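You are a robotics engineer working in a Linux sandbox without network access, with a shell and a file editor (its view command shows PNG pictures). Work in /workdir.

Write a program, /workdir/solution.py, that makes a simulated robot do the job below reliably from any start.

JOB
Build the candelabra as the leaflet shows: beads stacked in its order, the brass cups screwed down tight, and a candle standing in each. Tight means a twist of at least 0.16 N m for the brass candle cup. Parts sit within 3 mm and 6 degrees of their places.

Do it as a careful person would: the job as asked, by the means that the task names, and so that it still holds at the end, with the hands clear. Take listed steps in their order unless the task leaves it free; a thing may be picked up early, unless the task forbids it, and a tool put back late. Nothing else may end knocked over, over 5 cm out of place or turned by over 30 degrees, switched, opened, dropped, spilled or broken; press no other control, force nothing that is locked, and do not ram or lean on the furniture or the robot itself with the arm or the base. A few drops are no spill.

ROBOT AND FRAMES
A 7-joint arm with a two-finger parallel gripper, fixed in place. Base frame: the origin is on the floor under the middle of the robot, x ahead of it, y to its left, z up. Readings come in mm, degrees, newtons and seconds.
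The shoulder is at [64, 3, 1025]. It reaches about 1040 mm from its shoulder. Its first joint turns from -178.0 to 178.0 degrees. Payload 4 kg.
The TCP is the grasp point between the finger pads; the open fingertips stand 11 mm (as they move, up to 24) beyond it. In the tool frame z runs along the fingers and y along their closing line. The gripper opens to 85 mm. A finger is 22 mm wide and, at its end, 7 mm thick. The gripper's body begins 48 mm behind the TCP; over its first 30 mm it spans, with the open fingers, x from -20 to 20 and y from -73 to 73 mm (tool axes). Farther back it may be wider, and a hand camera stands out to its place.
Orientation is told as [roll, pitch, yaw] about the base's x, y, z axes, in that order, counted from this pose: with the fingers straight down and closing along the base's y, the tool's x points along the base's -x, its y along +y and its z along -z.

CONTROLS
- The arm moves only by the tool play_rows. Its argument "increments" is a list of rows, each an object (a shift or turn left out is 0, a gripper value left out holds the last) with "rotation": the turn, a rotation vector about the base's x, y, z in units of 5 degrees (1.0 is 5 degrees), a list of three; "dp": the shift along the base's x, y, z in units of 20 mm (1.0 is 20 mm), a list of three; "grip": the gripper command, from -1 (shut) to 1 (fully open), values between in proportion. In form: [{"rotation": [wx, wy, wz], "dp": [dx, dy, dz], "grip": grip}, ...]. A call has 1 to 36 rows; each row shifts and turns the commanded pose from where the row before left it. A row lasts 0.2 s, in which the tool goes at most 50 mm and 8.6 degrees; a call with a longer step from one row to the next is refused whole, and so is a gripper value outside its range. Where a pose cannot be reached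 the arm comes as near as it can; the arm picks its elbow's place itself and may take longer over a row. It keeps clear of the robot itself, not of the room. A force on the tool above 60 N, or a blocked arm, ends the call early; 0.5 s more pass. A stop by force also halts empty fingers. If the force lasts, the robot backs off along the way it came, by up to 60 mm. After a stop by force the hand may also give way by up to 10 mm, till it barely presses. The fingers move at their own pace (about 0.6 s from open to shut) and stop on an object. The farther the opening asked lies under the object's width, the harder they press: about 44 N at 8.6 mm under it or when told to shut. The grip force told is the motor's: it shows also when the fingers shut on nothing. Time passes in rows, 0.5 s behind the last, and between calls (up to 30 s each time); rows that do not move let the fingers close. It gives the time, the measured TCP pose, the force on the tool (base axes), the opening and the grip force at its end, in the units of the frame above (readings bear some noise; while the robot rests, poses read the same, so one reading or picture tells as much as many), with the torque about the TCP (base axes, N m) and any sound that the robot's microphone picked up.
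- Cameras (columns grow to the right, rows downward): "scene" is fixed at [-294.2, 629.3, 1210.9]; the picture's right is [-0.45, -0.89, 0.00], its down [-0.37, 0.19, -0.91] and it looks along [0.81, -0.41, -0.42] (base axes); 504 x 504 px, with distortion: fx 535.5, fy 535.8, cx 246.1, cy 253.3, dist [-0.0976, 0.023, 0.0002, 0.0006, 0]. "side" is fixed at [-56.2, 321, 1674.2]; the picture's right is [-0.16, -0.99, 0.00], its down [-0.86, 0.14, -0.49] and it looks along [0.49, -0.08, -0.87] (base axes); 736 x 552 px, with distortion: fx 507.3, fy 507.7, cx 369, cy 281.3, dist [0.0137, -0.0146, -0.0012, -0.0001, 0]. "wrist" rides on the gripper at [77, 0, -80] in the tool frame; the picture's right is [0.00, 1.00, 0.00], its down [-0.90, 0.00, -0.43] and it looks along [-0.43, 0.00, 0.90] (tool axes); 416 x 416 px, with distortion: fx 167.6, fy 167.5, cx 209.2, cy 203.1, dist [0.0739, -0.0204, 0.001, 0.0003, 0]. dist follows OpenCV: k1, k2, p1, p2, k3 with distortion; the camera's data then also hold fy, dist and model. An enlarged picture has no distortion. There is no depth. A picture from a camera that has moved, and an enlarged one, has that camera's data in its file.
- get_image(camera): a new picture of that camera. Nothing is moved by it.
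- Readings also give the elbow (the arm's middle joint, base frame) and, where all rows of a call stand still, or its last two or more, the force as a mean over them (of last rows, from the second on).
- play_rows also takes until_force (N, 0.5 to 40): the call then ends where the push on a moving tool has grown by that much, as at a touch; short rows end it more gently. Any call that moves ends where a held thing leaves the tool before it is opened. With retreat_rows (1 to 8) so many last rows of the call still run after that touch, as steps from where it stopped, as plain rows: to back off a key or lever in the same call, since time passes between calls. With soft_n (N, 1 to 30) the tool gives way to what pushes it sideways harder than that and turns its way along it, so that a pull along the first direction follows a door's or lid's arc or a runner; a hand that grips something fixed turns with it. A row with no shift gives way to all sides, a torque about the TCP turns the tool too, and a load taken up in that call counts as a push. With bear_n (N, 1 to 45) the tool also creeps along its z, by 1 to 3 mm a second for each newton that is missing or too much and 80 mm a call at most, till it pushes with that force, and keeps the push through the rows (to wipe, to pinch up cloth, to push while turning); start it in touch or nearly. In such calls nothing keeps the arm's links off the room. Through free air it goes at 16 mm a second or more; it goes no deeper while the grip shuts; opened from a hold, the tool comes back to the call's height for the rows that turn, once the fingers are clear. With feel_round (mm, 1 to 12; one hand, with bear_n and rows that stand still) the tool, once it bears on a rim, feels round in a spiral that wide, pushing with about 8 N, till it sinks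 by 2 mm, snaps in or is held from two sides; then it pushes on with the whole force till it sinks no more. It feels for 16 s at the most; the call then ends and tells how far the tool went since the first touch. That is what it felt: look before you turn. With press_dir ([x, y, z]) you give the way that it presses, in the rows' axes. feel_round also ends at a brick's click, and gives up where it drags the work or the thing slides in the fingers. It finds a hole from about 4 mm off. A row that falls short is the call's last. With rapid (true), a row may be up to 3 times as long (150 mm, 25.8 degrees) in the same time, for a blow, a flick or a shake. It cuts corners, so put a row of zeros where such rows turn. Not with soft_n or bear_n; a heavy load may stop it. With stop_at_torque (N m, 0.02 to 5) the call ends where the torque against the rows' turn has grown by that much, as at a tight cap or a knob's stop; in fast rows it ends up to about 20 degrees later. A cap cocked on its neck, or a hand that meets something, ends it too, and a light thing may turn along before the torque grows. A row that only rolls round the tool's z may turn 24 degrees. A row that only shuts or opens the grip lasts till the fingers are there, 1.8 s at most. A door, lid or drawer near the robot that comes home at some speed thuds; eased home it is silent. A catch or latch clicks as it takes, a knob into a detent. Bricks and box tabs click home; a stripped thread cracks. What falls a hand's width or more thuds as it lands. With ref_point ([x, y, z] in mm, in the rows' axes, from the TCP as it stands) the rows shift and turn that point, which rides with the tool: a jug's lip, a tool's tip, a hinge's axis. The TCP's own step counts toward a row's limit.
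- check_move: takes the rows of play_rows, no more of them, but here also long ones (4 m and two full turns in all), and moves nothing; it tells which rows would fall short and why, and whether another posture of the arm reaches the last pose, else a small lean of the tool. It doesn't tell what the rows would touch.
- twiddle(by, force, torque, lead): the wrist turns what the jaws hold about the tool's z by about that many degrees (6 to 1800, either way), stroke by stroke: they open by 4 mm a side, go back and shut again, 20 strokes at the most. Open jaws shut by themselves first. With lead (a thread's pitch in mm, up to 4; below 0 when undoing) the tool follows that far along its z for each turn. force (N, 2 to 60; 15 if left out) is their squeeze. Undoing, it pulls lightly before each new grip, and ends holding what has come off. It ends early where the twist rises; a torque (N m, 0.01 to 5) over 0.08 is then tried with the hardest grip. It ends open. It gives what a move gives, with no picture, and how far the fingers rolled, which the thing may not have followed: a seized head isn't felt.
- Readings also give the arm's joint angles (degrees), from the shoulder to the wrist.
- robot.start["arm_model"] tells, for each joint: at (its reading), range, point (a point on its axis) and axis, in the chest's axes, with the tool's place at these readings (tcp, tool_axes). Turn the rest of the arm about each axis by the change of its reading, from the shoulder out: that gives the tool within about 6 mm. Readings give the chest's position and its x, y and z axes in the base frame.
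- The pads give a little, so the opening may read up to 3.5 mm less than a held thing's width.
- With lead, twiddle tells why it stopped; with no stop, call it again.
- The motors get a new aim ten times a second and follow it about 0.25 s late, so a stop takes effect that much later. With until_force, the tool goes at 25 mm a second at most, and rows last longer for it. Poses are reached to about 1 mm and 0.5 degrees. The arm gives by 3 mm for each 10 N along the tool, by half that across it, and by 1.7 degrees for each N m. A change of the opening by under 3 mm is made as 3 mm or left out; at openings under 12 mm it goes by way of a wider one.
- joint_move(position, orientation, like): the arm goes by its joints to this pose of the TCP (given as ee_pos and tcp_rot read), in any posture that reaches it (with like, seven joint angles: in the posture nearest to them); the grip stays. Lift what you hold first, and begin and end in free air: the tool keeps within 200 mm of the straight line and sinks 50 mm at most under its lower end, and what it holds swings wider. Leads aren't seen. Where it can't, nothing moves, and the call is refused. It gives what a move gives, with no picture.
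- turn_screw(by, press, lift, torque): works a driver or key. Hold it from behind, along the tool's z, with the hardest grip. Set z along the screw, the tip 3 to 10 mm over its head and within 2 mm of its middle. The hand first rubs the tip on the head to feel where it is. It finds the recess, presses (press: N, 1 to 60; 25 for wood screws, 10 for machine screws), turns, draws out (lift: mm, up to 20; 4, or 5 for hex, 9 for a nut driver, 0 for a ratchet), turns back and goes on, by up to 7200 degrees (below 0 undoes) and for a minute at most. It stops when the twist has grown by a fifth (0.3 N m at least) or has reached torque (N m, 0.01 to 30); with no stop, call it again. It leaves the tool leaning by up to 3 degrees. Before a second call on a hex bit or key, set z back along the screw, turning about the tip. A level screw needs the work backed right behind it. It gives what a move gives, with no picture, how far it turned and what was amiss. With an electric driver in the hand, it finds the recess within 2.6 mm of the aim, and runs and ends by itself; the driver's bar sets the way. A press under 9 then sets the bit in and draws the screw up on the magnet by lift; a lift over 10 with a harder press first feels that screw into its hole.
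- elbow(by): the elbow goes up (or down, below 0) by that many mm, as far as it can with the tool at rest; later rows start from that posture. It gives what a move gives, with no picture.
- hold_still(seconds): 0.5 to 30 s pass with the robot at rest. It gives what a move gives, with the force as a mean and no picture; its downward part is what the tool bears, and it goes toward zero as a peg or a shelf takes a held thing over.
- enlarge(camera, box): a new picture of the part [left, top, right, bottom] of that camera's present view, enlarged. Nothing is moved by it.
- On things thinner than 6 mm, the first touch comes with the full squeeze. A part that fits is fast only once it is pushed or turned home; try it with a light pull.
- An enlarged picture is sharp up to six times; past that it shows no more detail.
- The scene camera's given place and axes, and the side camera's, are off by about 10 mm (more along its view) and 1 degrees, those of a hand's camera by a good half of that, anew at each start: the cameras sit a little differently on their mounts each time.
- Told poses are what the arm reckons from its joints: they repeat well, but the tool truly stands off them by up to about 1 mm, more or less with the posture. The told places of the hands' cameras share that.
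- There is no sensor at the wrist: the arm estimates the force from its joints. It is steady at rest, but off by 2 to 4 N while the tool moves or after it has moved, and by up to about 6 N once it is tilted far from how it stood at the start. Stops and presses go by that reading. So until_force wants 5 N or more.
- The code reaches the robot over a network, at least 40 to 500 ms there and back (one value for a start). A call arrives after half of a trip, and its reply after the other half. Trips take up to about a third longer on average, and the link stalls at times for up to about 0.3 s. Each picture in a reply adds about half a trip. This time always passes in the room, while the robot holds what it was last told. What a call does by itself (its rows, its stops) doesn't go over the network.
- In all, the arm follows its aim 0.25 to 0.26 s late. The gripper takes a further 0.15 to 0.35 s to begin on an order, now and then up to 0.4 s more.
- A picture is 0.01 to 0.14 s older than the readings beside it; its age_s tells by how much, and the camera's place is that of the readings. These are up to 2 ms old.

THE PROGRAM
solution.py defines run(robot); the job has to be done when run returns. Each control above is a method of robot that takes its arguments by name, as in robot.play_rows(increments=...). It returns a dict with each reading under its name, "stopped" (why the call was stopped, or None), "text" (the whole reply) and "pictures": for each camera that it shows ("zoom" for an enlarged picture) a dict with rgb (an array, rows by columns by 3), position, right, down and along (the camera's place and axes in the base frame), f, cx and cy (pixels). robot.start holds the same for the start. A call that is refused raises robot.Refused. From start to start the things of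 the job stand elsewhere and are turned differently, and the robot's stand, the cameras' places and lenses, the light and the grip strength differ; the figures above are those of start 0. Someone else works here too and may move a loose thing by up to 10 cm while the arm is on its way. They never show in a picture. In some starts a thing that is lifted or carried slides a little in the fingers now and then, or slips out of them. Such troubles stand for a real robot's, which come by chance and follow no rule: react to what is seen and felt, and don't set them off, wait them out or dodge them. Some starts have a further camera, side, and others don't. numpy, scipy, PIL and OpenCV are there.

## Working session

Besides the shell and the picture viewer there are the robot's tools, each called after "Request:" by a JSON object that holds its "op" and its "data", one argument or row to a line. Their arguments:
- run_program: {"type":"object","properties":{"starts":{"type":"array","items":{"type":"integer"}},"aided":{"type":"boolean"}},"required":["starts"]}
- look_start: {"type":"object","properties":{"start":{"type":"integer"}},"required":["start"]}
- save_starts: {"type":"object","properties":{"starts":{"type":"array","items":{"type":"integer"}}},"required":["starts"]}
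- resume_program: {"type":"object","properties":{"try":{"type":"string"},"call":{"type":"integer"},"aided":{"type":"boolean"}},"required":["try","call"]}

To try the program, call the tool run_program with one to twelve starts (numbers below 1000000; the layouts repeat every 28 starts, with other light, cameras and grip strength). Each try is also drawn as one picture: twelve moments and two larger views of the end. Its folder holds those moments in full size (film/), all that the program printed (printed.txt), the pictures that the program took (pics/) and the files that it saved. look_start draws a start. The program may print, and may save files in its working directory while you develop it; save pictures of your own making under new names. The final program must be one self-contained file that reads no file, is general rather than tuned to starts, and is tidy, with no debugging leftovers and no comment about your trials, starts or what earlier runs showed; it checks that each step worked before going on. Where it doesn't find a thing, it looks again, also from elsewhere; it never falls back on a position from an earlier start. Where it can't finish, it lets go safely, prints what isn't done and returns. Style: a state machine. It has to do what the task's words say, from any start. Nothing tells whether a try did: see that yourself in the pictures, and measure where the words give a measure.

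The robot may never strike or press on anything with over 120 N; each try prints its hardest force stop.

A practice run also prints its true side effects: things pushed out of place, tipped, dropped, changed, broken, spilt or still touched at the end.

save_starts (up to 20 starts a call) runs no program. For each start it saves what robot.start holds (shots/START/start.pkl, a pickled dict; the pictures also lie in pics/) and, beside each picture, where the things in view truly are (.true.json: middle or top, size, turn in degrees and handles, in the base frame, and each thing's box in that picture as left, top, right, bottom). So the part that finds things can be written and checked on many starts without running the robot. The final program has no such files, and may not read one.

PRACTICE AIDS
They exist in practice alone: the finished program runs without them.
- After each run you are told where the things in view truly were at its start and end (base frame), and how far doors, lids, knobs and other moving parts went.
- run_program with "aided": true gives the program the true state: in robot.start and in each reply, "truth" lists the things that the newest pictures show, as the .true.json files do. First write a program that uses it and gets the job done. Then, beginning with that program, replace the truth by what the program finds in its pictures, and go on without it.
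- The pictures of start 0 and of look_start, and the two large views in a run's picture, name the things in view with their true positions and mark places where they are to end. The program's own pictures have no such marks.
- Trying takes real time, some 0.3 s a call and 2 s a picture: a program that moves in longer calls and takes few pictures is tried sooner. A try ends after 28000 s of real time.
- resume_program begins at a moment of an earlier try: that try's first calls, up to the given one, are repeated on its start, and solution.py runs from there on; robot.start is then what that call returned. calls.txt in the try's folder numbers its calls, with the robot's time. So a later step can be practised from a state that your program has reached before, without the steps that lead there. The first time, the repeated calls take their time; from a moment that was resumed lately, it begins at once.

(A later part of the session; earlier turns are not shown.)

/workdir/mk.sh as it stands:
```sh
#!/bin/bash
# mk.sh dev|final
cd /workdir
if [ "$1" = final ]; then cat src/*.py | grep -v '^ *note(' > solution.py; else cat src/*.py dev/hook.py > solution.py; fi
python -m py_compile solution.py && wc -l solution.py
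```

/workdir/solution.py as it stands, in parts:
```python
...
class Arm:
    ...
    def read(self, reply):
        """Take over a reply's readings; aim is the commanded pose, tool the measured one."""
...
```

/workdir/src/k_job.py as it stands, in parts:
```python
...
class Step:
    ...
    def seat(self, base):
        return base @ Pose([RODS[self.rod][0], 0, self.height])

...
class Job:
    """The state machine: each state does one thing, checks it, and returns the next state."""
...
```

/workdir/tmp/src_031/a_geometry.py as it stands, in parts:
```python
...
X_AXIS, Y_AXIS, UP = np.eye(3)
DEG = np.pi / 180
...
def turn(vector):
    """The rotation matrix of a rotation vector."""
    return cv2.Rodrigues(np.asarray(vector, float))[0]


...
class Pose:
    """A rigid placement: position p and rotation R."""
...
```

Request:
{"op": "run_program", "data": {
  "starts": [159,134,122]
}}

```text
start 159: the program ran to its end; ended at 185 s after 104 calls; force stops 0; side effects: none; picture: runs/040_start159/film.png
truly, at the start (base frame, mm): candelabra base middle [539.0, 589.0, 825.0], turned 129.0 degrees; teal cone bead middle [757.0, 303.0, 761.0], turned 20.0 degrees; yellow ball bead middle [786.0, 194.0, 763.0], turned 22.0 degrees; red disc bead middle [196.0, 449.0, 757.0], turned -7.0 degrees; purple hexagon bead middle [694.0, 194.0, 759.0], turned 6.0 degrees; pink ball bead middle [344.0, 505.0, 763.0], turned 8.0 degrees; green cube bead middle [660.0, 286.0, 762.0], turned -57.0 degrees; orange disc bead middle [247.0, 643.0, 757.0], turned -62.0 degrees; blue ball bead middle [308.0, 407.0, 763.0], turned 5.0 degrees; red cone bead middle [707.0, 78.0, 761.0], turned 96.0 degrees; yellow cube bead middle [113.0, 480.0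, 755.0], turned 140.0 degrees; blue disc bead middle [457.0, 438.0, 757.0], turned -138.0 degrees; white hexagon bead middle [269.0, 346.0, 756.0], turned -59.0 degrees; candle middle [472.0, 276.0, 805.0], turned -45.0 degrees; candle middle [511.0, 237.0, 805.0], turned -45.0 degrees; candle middle [550.0, 198.0, 805.0], turned -45.0 degrees
truly, at the end (base frame, mm): candelabra base middle [510.0, 563.0, 827.0], turned 134.0 degrees; teal cone bead middle [757.0, 303.0, 761.0], turned 20.0 degrees; yellow ball bead middle [786.0, 194.0, 763.0], turned 22.0 degrees; red disc bead middle [196.0, 449.0, 757.0], turned -7.0 degrees; purple hexagon bead middle [694.0, 194.0, 759.0], turned 6.0 degrees; pink ball bead middle [344.0, 505.0, 763.0], turned 8.0 degrees; green cube bead middle [660.0, 286.0, 762.0], turned -57.0 degrees; orange disc bead middle [247.0, 643.0, 757.0], turned -62.0 degrees; blue ball bead middle [308.0, 407.0, 763.0], turned 5.0 degrees; red cone bead middle [707.0, 78.0, 761.0], turned 96.0 degrees; yellow cube bead middle [113.0, 480.0, 755.0], turned 140.0 degrees; blue disc bead middle [457.0, 438.0, 757.0], turned -137.0 degrees; white hexagon bead middle [269.0, 346.0, 756.0], turned -59.0 degrees; candle middle [472.0, 276.0, 805.0], turned -45.0 degrees; candle middle [511.0, 237.0, 805.0], turned -45.0 degrees; candle middle [550.0, 198.0, 805.0], turned -45.0 degrees
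q [ 71.  45.  16.  61.   6.  63. 124.] base [ 0. -0.  1.] parts 18
The candelabra is built.
t 185.2 calls 104 cpu 84

start 134: the program ran to its end; ended at 62 s after 47 calls; force stops 0; side effects: none; picture: runs/040_start134/film.png
truly, at the start (base frame, mm): candelabra base middle [435.0, 440.0, 827.0], turned 140.0 degrees; teal cone bead middle [358.0, 202.0, 761.0], turned -130.0 degrees; yellow ball bead middle [665.0, 242.0, 763.0], turned -2.0 degrees; red disc bead middle [184.0, 542.0, 757.0], turned -157.0 degrees; purple hexagon bead middle [581.0, 145.0, 759.0], turned -46.0 degrees; pink ball bead middle [316.0, 303.0, 763.0], turned 88.0 degrees; green cube bead middle [635.0, 65.0, 762.0], turned 7.0 degrees; orange disc bead middle [267.0, 351.0, 757.0], turned -143.0 degrees; blue ball bead middle [167.0, 418.0, 763.0], turned -13.0 degrees; red cone bead middle [755.0, 204.0, 761.0], turned 157.0 degrees; yellow cube bead middle [323.0, 145.0, 753.0], turned 75.0 degrees; blue disc bead middle [409.0, 127.0, 756.0], turned -52.0 degrees; white hexagon bead middle [295.0, 631.0, 759.0], turned -171.0 degrees; candle middle [408.0, 252.0, 805.0], turned -43.0 degrees; candle middle [448.0, 214.0, 805.0], turned -43.0 degrees; candle middle [488.0, 176.0, 805.0], turned -43.0 degrees
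truly, at the end (base frame, mm): candelabra base middle [435.0, 440.0, 827.0], turned 140.0 degrees; teal cone bead middle [358.0, 202.0, 761.0], turned -130.0 degrees; yellow ball bead middle [665.0, 242.0, 763.0], turned -2.0 degrees; red disc bead middle [184.0, 542.0, 757.0], turned -157.0 degrees; purple hexagon bead middle [581.0, 145.0, 759.0], turned -46.0 degrees; pink ball bead middle [316.0, 303.0, 763.0], turned 88.0 degrees; green cube bead middle [635.0, 65.0, 762.0], turned 7.0 degrees; orange disc bead middle [267.0, 351.0, 757.0], turned -143.0 degrees; blue ball bead middle [167.0, 418.0, 763.0], turned -13.0 degrees; red cone bead middle [755.0, 204.0, 761.0], turned 157.0 degrees; yellow cube bead middle [323.0, 145.0, 753.0], turned 75.0 degrees; blue disc bead middle [409.0, 127.0, 756.0], turned -52.0 degrees; white hexagon bead middle [295.0, 631.0, 759.0], turned -171.0 degrees; candle middle [408.0, 252.0, 805.0], turned -43.0 degrees; candle middle [448.0, 214.0, 805.0], turned -43.0 degrees; candle middle [488.0, 176.0, 805.0], turned -43.0 degrees
q [ 20.  48. -35.  62.   5.  78.  94.] base [-0. -0.  1.] parts 18
The candelabra is built.
t 62.2 calls 47 cpu 41

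start 122: the program ran to its end; ended at 88 s after 56 calls; force stops 0; side effects: none; picture: runs/040_start122/film.png
truly, at the start (base frame, mm): candelabra base middle [601.0, 315.0, 827.0], turned -59.0 degrees; teal cone bead middle [497.0, 234.0, 761.0], turned -14.0 degrees; yellow ball bead middle [773.0, 155.0, 763.0], turned -29.0 degrees; red disc bead middle [337.0, 434.0, 757.0], turned -118.0 degrees; purple hexagon bead middle [715.0, 18.0, 759.0], turned 3.0 degrees; pink ball bead middle [132.0, 342.0, 754.0], turned 53.0 degrees; green cube bead middle [573.0, -80.0, 762.0], turned 170.0 degrees; orange disc bead middle [267.0, 651.0, 757.0], turned -43.0 degrees; blue ball bead middle [298.0, 271.0, 763.0], turned -141.0 degrees; red cone bead middle [590.0, 85.0, 761.0], turned -75.0 degrees; yellow cube bead middle [212.0, 541.0, 762.0], turned -6.0 degrees; blue disc bead middle [440.0, 85.0, 757.0], turned 52.0 degrees; white hexagon bead middle [149.0, 531.0, 759.0], turned -135.0 degrees; candle middle [437.0, 207.0, 805.0], turned -49.0 degrees; candle middle [473.0, 165.0, 805.0], turned -49.0 degrees; candle middle [509.0, 124.0, 805.0], turned -49.0 degrees
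truly, at the end (base frame, mm): candelabra base middle [601.0, 315.0, 827.0], turned -59.0 degrees; teal cone bead middle [497.0, 234.0, 761.0], turned -14.0 degrees; yellow ball bead middle [773.0, 155.0, 763.0], turned -29.0 degrees; red disc bead middle [337.0, 434.0, 757.0], turned -118.0 degrees; purple hexagon bead middle [715.0, 18.0, 759.0], turned 3.0 degrees; pink ball bead middle [132.0, 342.0, 754.0], turned 53.0 degrees; green cube bead middle [573.0, -80.0, 762.0], turned 170.0 degrees; orange disc bead middle [267.0, 651.0, 757.0], turned -43.0 degrees; blue ball bead middle [298.0, 271.0, 763.0], turned -141.0 degrees; red cone bead middle [590.0, 85.0, 761.0], turned -75.0 degrees; yellow cube bead middle [212.0, 541.0, 762.0], turned -6.0 degrees; blue disc bead middle [440.0, 85.0, 757.0], turned 52.0 degrees; white hexagon bead middle [149.0, 531.0, 759.0], turned -135.0 degrees; candle middle [437.0, 207.0, 805.0], turned -49.0 degrees; candle middle [473.0, 165.0, 805.0], turned -49.0 degrees; candle middle [509.0, 124.0, 805.0], turned -49.0 degrees
old leaflet
q [ 34.  56. -34.  46.  45.  94.  61.] base [0. 0. 1.] parts 18
The candelabra is built.
t 87.9 calls 55 cpu 38
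```

```bash
cd /workdir && f(){ grep "^#" runs/$1/log.txt | grep -v picture | sed 's/M=\[[^]]*\]//; s/F=\[[^]]*\]//' | cut -c1-150 | sed -n "$2p"; }; f 040_start122 7,16; echo; f 040_start159 1,2; f 040_start134 1,2;  grep -A10 "^--- level" runs/040_start159/log.txt | grep "^#" | sed 's/M=\[[^]]*\]//' | cut -c1-130
```

```text
#12 elbow 0 t=22.9 p=[461.2, 298.4, 1167.3] r=[0.1, 49.9, -140.9]   w=85.1 g=0.0 q=[-13, -6, -41, 109, -24, 28, 25] {'out of reach, approached as fa':
#13 play_rows 5 t=24.9 p=[356.2, 429.9, 1166.9] r=[0.3, 49.9, -141.0]   w=85.1 g=0.0 q=[-35, -13, -86, 103, 1, 29, -18] {'the forearm leant on somethi
#15 elbow 0 t=26.9 p=[356.0, 430.2, 1166.7] r=[0.0, 49.9, -141.0]   w=85.1 g=0.0 q=[-35, -9, -90, 103, 12, 29, -28] {'out of reach, approached as fa':
#16 play_rows 7 t=32.2 p=[192.5, 582.0, 1043.1] r=[-0.1, 22.2, -141.0]   w=85.1 g=0.1 q=[-90, -29, -166, 73, 8, 62, -43]  
#19 elbow 0 t=33.3 p=[193.0, 581.7, 1043.1] r=[-0.2, 22.2, -141.1]   w=85.1 g=0.0 q=[-90, -29, -166, 73, 8, 62, -43] {'out of reach, approached as fa'
#20 play_rows 4 t=34.7 p=[193.8, 581.9, 1174.3] r=[-0.2, 22.1, -141.1]   w=85.1 g=0.0 q=[-89, -30, -160, 48, 3, 85, -36]  
#21 play_rows 5 t=37.1 p=[220.8, 436.8, 1044.4] r=[-0.2, 22.3, -141.1]   w=85.1 g=0.0 q=[-97, -10, -171, 100, 14, 52, -42]  
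#24 elbow 0 t=38.2 p=[220.7, 437.3, 1044.1] r=[-0.2, 22.2, -141.1]   w=85.1 g=0.0 q=[-97, -10, -171, 100, 14, 52, -42] {'out of reach, approached as f
#25 play_rows 4 t=39.6 p=[220.2, 437.0, 1174.8] r=[0.0, 22.0, -140.9]   w=85.1 g=0.1 q=[-98, -8, -172, 78, 12, 76, -36]  
#26 joint_move 0 t=48.7 p=[220.1, 437.1, 1174.5] r=[-0.2, 22.4, -141.0]   w=85.1 g=0.0 q=[75, 8, -5, 79, 15, 76, -42]  {'position': [220.7, 437.3, 117

#1 play_rows 7 t=2.0 p=[188.5, 351.6, 1089.5] r=[0.0, 0.2, -23.2]   w=85.1 g=0.1 q=[77, 8, 9, 89, -2, 82, 89]  
#2 joint_move 0 t=7.2 p=[381.9, 382.8, 1214.6] r=[0.0, 25.0, -129.7]   w=85.1 g=0.1 q=[50, 8, 0, 72, 0, 75, 1]  {'position': [381.39380484326966, 383.
#1 play_rows 9 t=2.4 p=[192.1, 361.4, 1090.4] r=[0.2, 0.3, -32.3]   w=85.1 g=0.2 q=[67, 10, -4, 87, 0, 82, 78]  
#2 joint_move 0 t=7.0 p=[381.0, 383.4, 1214.6] r=[0.3, 25.0, -129.8]   w=85.1 g=0.2 q=[51, 8, 2, 72, 0, 75, 0]  {'position': [381.29380484326964, 383.
#49 play_rows 23 t=102.5 p=[540.4, 582.8, 937.2] r=[-3.2, 19.4, -123.5] F=[0.3, 0.5, -0.8]  w=31.8 g=0.0 q=[55, 55, 21, 43, -26, 6
#50 play_rows 10 t=105.1 p=[545.4, 593.5, 902.0] r=[-3.2, 19.4, -123.5] F=[-0.5, 0.2, -0.6]  w=31.8 g=0.2 q=[55, 59, 22, 42, -28, 
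#51 play_rows 1 t=106.3 p=[547.0, 592.5, 901.9] r=[-3.0, 19.4, -123.5] F=[1.9, -0.9, -0.3]  w=8.1 g=26.8 q=[55, 59, 22, 42, -28, 6
#52 play_rows 20 t=111.7 p=[507.3, 556.7, 920.8] r=[0.1, 29.7, -121.9] F=[0.1, 0.7, -14.7]  w=8.1 g=27.4 q=[59, 43, 19, 76, -30, 3
#53 play_rows 17 t=115.5 p=[507.9, 556.0, 904.7] r=[0.1, 30.1, -122.0] F=[1.3, 1.0, -10.0]  w=8.1 g=26.8 q=[59, 44, 17, 78, -31, 3
#54 play_rows 1 t=117.7 p=[506.9, 556.2, 900.2] r=[0.1, 30.1, -122.0] F=[0.7, 1.0, 0.4]  w=31.4 g=0.0 q=[59, 44, 17, 78, -31, 32, 
#55 play_rows 2 t=118.7 p=[506.8, 555.9, 938.0] r=[0.1, 30.0, -122.0] F=[0.6, 1.4, -1.3]  w=31.4 g=0.0 q=[59, 42, 19, 75, -29, 38,
#56 play_rows 6 t=120.7 p=[507.4, 556.3, 1085.7] r=[0.1, 30.2, -122.0] F=[-1.2, 0.6, -0.2]  w=85.1 g=0.0 q=[60, 36, 24, 57, -24, 6
```

```bash
cd /workdir && grep -h REFUSED runs/0[34]*/log.txt | cut -c1-260 | sort | uniq -c | head
cat > dev/extra.py <<'E'
# test of review: mis-turn the first two prisms once, then pretend a fall
_thread, _check, _choose = Job.thread, Job.check, Job.choose
bad=set()
def thread(self):
    if self.part.shape.sides and self.part.name not in bad:
        bad.add(self.part.name); self.skip=True
        self.placing.seat=self.placing.seat@Pose(R=turn(UP*11*DEG))
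    return _thread(self)
def check(self):
    if getattr(self,'skip',False):
        self.skip=False; self.part.pose,self.part.placed=self.step.seat(self.world.base),True
        self.pending=True; print('misturned',self.step)
        return self.choose
    return _check(self)
def choose(self):
    nxt=_choose(self)
    if getattr(self,'pending',False):
        self.pending=False; self.fallen=True
        return self.recover
    if sum(s.done for s in self.steps)>=8: self.steps.clear(); return None
    return nxt
for k,v in dict(thread=thread,check=check,choose=choose,_thread=_thread,_check=_check,_choose=_choose,bad=bad).items(): globals()[k]=v
Job.thread,Job.check,Job.choose=thread,check,choose
E
./mk.sh dev
```

```text
      2 REFUSED joint_move it found no way there; nothing moved
2326 solution.py
```

Request:
{"op": "run_program", "data": {
  "starts": [140,141]
}}

```text
start 140: the program ran to its end; ended at 545 s after 275 calls; force stops 0; side effects: none; picture: runs/041_start140/film.png
truly, at the start (base frame, mm): candelabra base middle [589.0, 308.0, 827.0], turned -44.0 degrees; teal cone bead middle [831.0, -5.0, 761.0], turned 44.0 degrees; yellow ball bead middle [711.0, 127.0, 763.0], turned -119.0 degrees; red disc bead middle [331.0, 238.0, 757.0], turned 126.0 degrees; purple hexagon bead middle [466.0, 203.0, 759.0], turned 43.0 degrees; pink ball bead middle [448.0, 107.0, 763.0], turned 27.0 degrees; green cube bead middle [623.0, -89.0, 758.0], turned -35.0 degrees; orange disc bead middle [483.0, 517.0, 757.0], turned 65.0 degrees; blue ball bead middle [548.0, 248.0, 763.0], turned -45.0 degrees; red cone bead middle [757.0, 21.0, 761.0], turned -162.0 degrees; yellow cube bead middle [423.0, 553.0, 762.0], turned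 94.0 degrees; blue disc bead middle [732.0, 289.0, 757.0], turned 176.0 degrees; white hexagon bead middle [193.0, 497.0, 755.0], turned 150.0 degrees; candle middle [516.0, 156.0, 805.0], turned -44.0 degrees; candle middle [555.0, 117.0, 805.0], turned -44.0 degrees; candle middle [594.0, 79.0, 805.0], turned -44.0 degrees
truly, at the end (base frame, mm): candelabra base middle [589.0, 308.0, 827.0], turned -44.0 degrees; teal cone bead middle [517.0, 379.0, 793.0], turned 91.0 degrees; yellow ball bead middle [517.0, 379.0, 819.0], turned -70.0 degrees; red disc bead middle [517.0, 378.0, 841.0], turned 55.0 degrees; purple hexagon bead middle [589.0, 309.0, 791.0], turned -44.0 degrees; pink ball bead middle [588.0, 309.0, 815.0], turned 101.0 degrees; green cube bead middle [589.0, 309.0, 842.0], turned 135.0 degrees; orange disc bead middle [483.0, 517.0, 757.0], turned 65.0 degrees; blue ball bead middle [548.0, 248.0, 763.0], turned -45.0 degrees; red cone bead middle [660.0, 239.0, 793.0], turned -122.0 degrees; yellow cube bead middle [660.0, 239.0, 818.0], turned 46.0 degrees; blue disc bead middle [732.0, 289.0, 757.0], turned 176.0 degrees; white hexagon bead middle [193.0, 497.0, 755.0], turned 149.0 degrees; candle middle [516.0, 156.0, 805.0], turned -44.0 degrees; candle middle [555.0, 117.0, 805.0], turned -44.0 degrees; candle middle [594.0, 79.0, 805.0], turned -44.0 degrees
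done: teal cone on the short rod
misturned purple hexagon on the tall rod
done: purple hexagon on the tall rod
done: red cone on the medium rod
done: yellow ball on the short rod
done: pink ball on the tall rod
misturned yellow cube on the medium rod
done: yellow cube on the medium rod
done: red disc on the short rod
misturned green cube on the tall rod
done: green cube on the tall rod
The candelabra is built.
t 544.5 calls 275 cpu 137

start 141: the program ran to its end; ended at 533 s after 273 calls; force stops 0; side effects: none; picture: runs/041_start141/film.png
truly, at the start (base frame, mm): candelabra base middle [652.0, 314.0, 827.0], turned -43.0 degrees; teal cone bead middle [735.0, 374.0, 760.0], turned 110.0 degrees; yellow ball bead middle [907.0, -78.0, 754.0], turned 178.0 degrees; red disc bead middle [465.0, 289.0, 757.0], turned 171.0 degrees; purple hexagon bead middle [714.0, -42.0, 759.0], turned 88.0 degrees; pink ball bead middle [386.0, 339.0, 763.0], turned -100.0 degrees; green cube bead middle [795.0, 134.0, 762.0], turned 151.0 degrees; orange disc bead middle [308.0, 390.0, 757.0], turned -4.0 degrees; blue ball bead middle [538.0, 492.0, 763.0], turned 75.0 degrees; red cone bead middle [958.0, 81.0, 761.0], turned -56.0 degrees; yellow cube bead middle [550.0, 95.0, 762.0], turned 122.0 degrees; blue disc bead middle [764.0, 21.0, 757.0], turned -109.0 degrees; white hexagon bead middle [437.0, 566.0, 759.0], turned -87.0 degrees; candle middle [583.0, 159.0, 805.0], turned -43.0 degrees; candle middle [624.0, 122.0, 805.0], turned -43.0 degrees; candle middle [664.0, 85.0, 805.0], turned -43.0 degrees
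truly, at the end (base frame, mm): candelabra base middle [652.0, 314.0, 827.0], turned -43.0 degrees; teal cone bead middle [578.0, 382.0, 793.0], turned 44.0 degrees; yellow ball bead middle [578.0, 383.0, 819.0], turned -165.0 degrees; red disc bead middle [578.0, 382.0, 841.0], turned 174.0 degrees; purple hexagon bead middle [652.0, 314.0, 791.0], turned 137.0 degrees; pink ball bead middle [652.0, 314.0, 815.0], turned -133.0 degrees; green cube bead middle [652.0, 315.0, 842.0], turned -43.0 degrees; orange disc bead middle [308.0, 390.0, 757.0], turned -4.0 degrees; blue ball bead middle [538.0, 492.0, 763.0], turned 75.0 degrees; red cone bead middle [725.0, 247.0, 793.0], turned -6.0 degrees; yellow cube bead middle [725.0, 246.0, 818.0], turned 138.0 degrees; blue disc bead middle [764.0, 21.0, 757.0], turned -109.0 degrees; white hexagon bead middle [437.0, 566.0, 759.0], turned -87.0 degrees; candle middle [583.0, 159.0, 805.0], turned -43.0 degrees; candle middle [624.0, 122.0, 805.0], turned -43.0 degrees; candle middle [664.0, 85.0, 805.0], turned -43.0 degrees
done: teal cone on the short rod
misturned purple hexagon on the tall rod
done: purple hexagon on the tall rod
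done: red cone on the medium rod
done: yellow ball on the short rod
done: pink ball on the tall rod
misturned yellow cube on the medium rod
done: yellow cube on the medium rod
done: red disc on the short rod
misturned green cube on the tall rod
done: green cube on the tall rod
The candelabra is built.
t 532.6 calls 273 cpu 112
```

```bash
cd /workdir && rm dev/extra.py && ./mk.sh final && awk 'length>120' solution.py; grep -n "note\b\|TODO\|debug\|pickle\|open(" solution.py; python3 - <<'E'
import ast,re,collections
src=open('solution.py').read(); t=ast.parse(src)
words=collections.Counter(re.findall(r'[A-Za-z_]\w*',src))
for n in ast.walk(t):
    if isinstance(n,(ast.FunctionDef,ast.ClassDef)) and words[n.name]<2 and not n.name.startswith('__'): print('unused def',n.name)
    if isinstance(n,(ast.Import,ast.ImportFrom)):
        for a in n.names:
            if words[(a.asname or a.name).split('.')[0]]<2: print('unused import',a.name)
for n in t.body:
    if isinstance(n,ast.Assign):
        for x in ast.walk(n.targets[0]):
            if isinstance(x,ast.Name) and words[x.id]<2: print('unused const',x.id)
for f in ast.walk(t):
    if isinstance(f,ast.FunctionDef):
        st={x.id for x in ast.walk(f) if isinstance(x,ast.Name) and isinstance(x.ctx,ast.Store)}|{a.arg for a in f.args.args}
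        ld={x.id for x in ast.walk(f) if isinstance(x,ast.Name) and isinstance(x.ctx,ast.Load)}
        u=[v for v in st-ld if v not in('_','self')]
        if u: print('unused local',f.name,u)
E
sed -n 1,40p solution.py
```

```text
2231 solution.py
"""Build the bead candelabra: thread the beads, screw on the cups, stand the candles in them.

Everything is measured with the wrist camera, which the program calibrates on the patterned
base. Lengths are in mm and angles in radians unless a name says otherwise.
"""
import functools
import itertools
from dataclasses import dataclass

import cv2
import numpy as np
from scipy.optimize import least_squares
from scipy.spatial.transform import Rotation

# ----------------------------------------------------------------------------- geometry

X_AXIS, Y_AXIS, UP = np.eye(3)
DEG = np.pi / 180


def norm(v):
    return np.linalg.norm(v, axis=-1)


def unit(v):
    v = np.asarray(v, float)
    return v / np.maximum(norm(v), 1e-12)[..., None]


def wrap(angle, period=2 * np.pi):
    return (angle + period / 2) % period - period / 2


def heading(angle):
    return np.array([np.cos(angle), np.sin(angle), 0.0])


def azimuth(v):
    return np.arctan2(v[1], v[0])
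```

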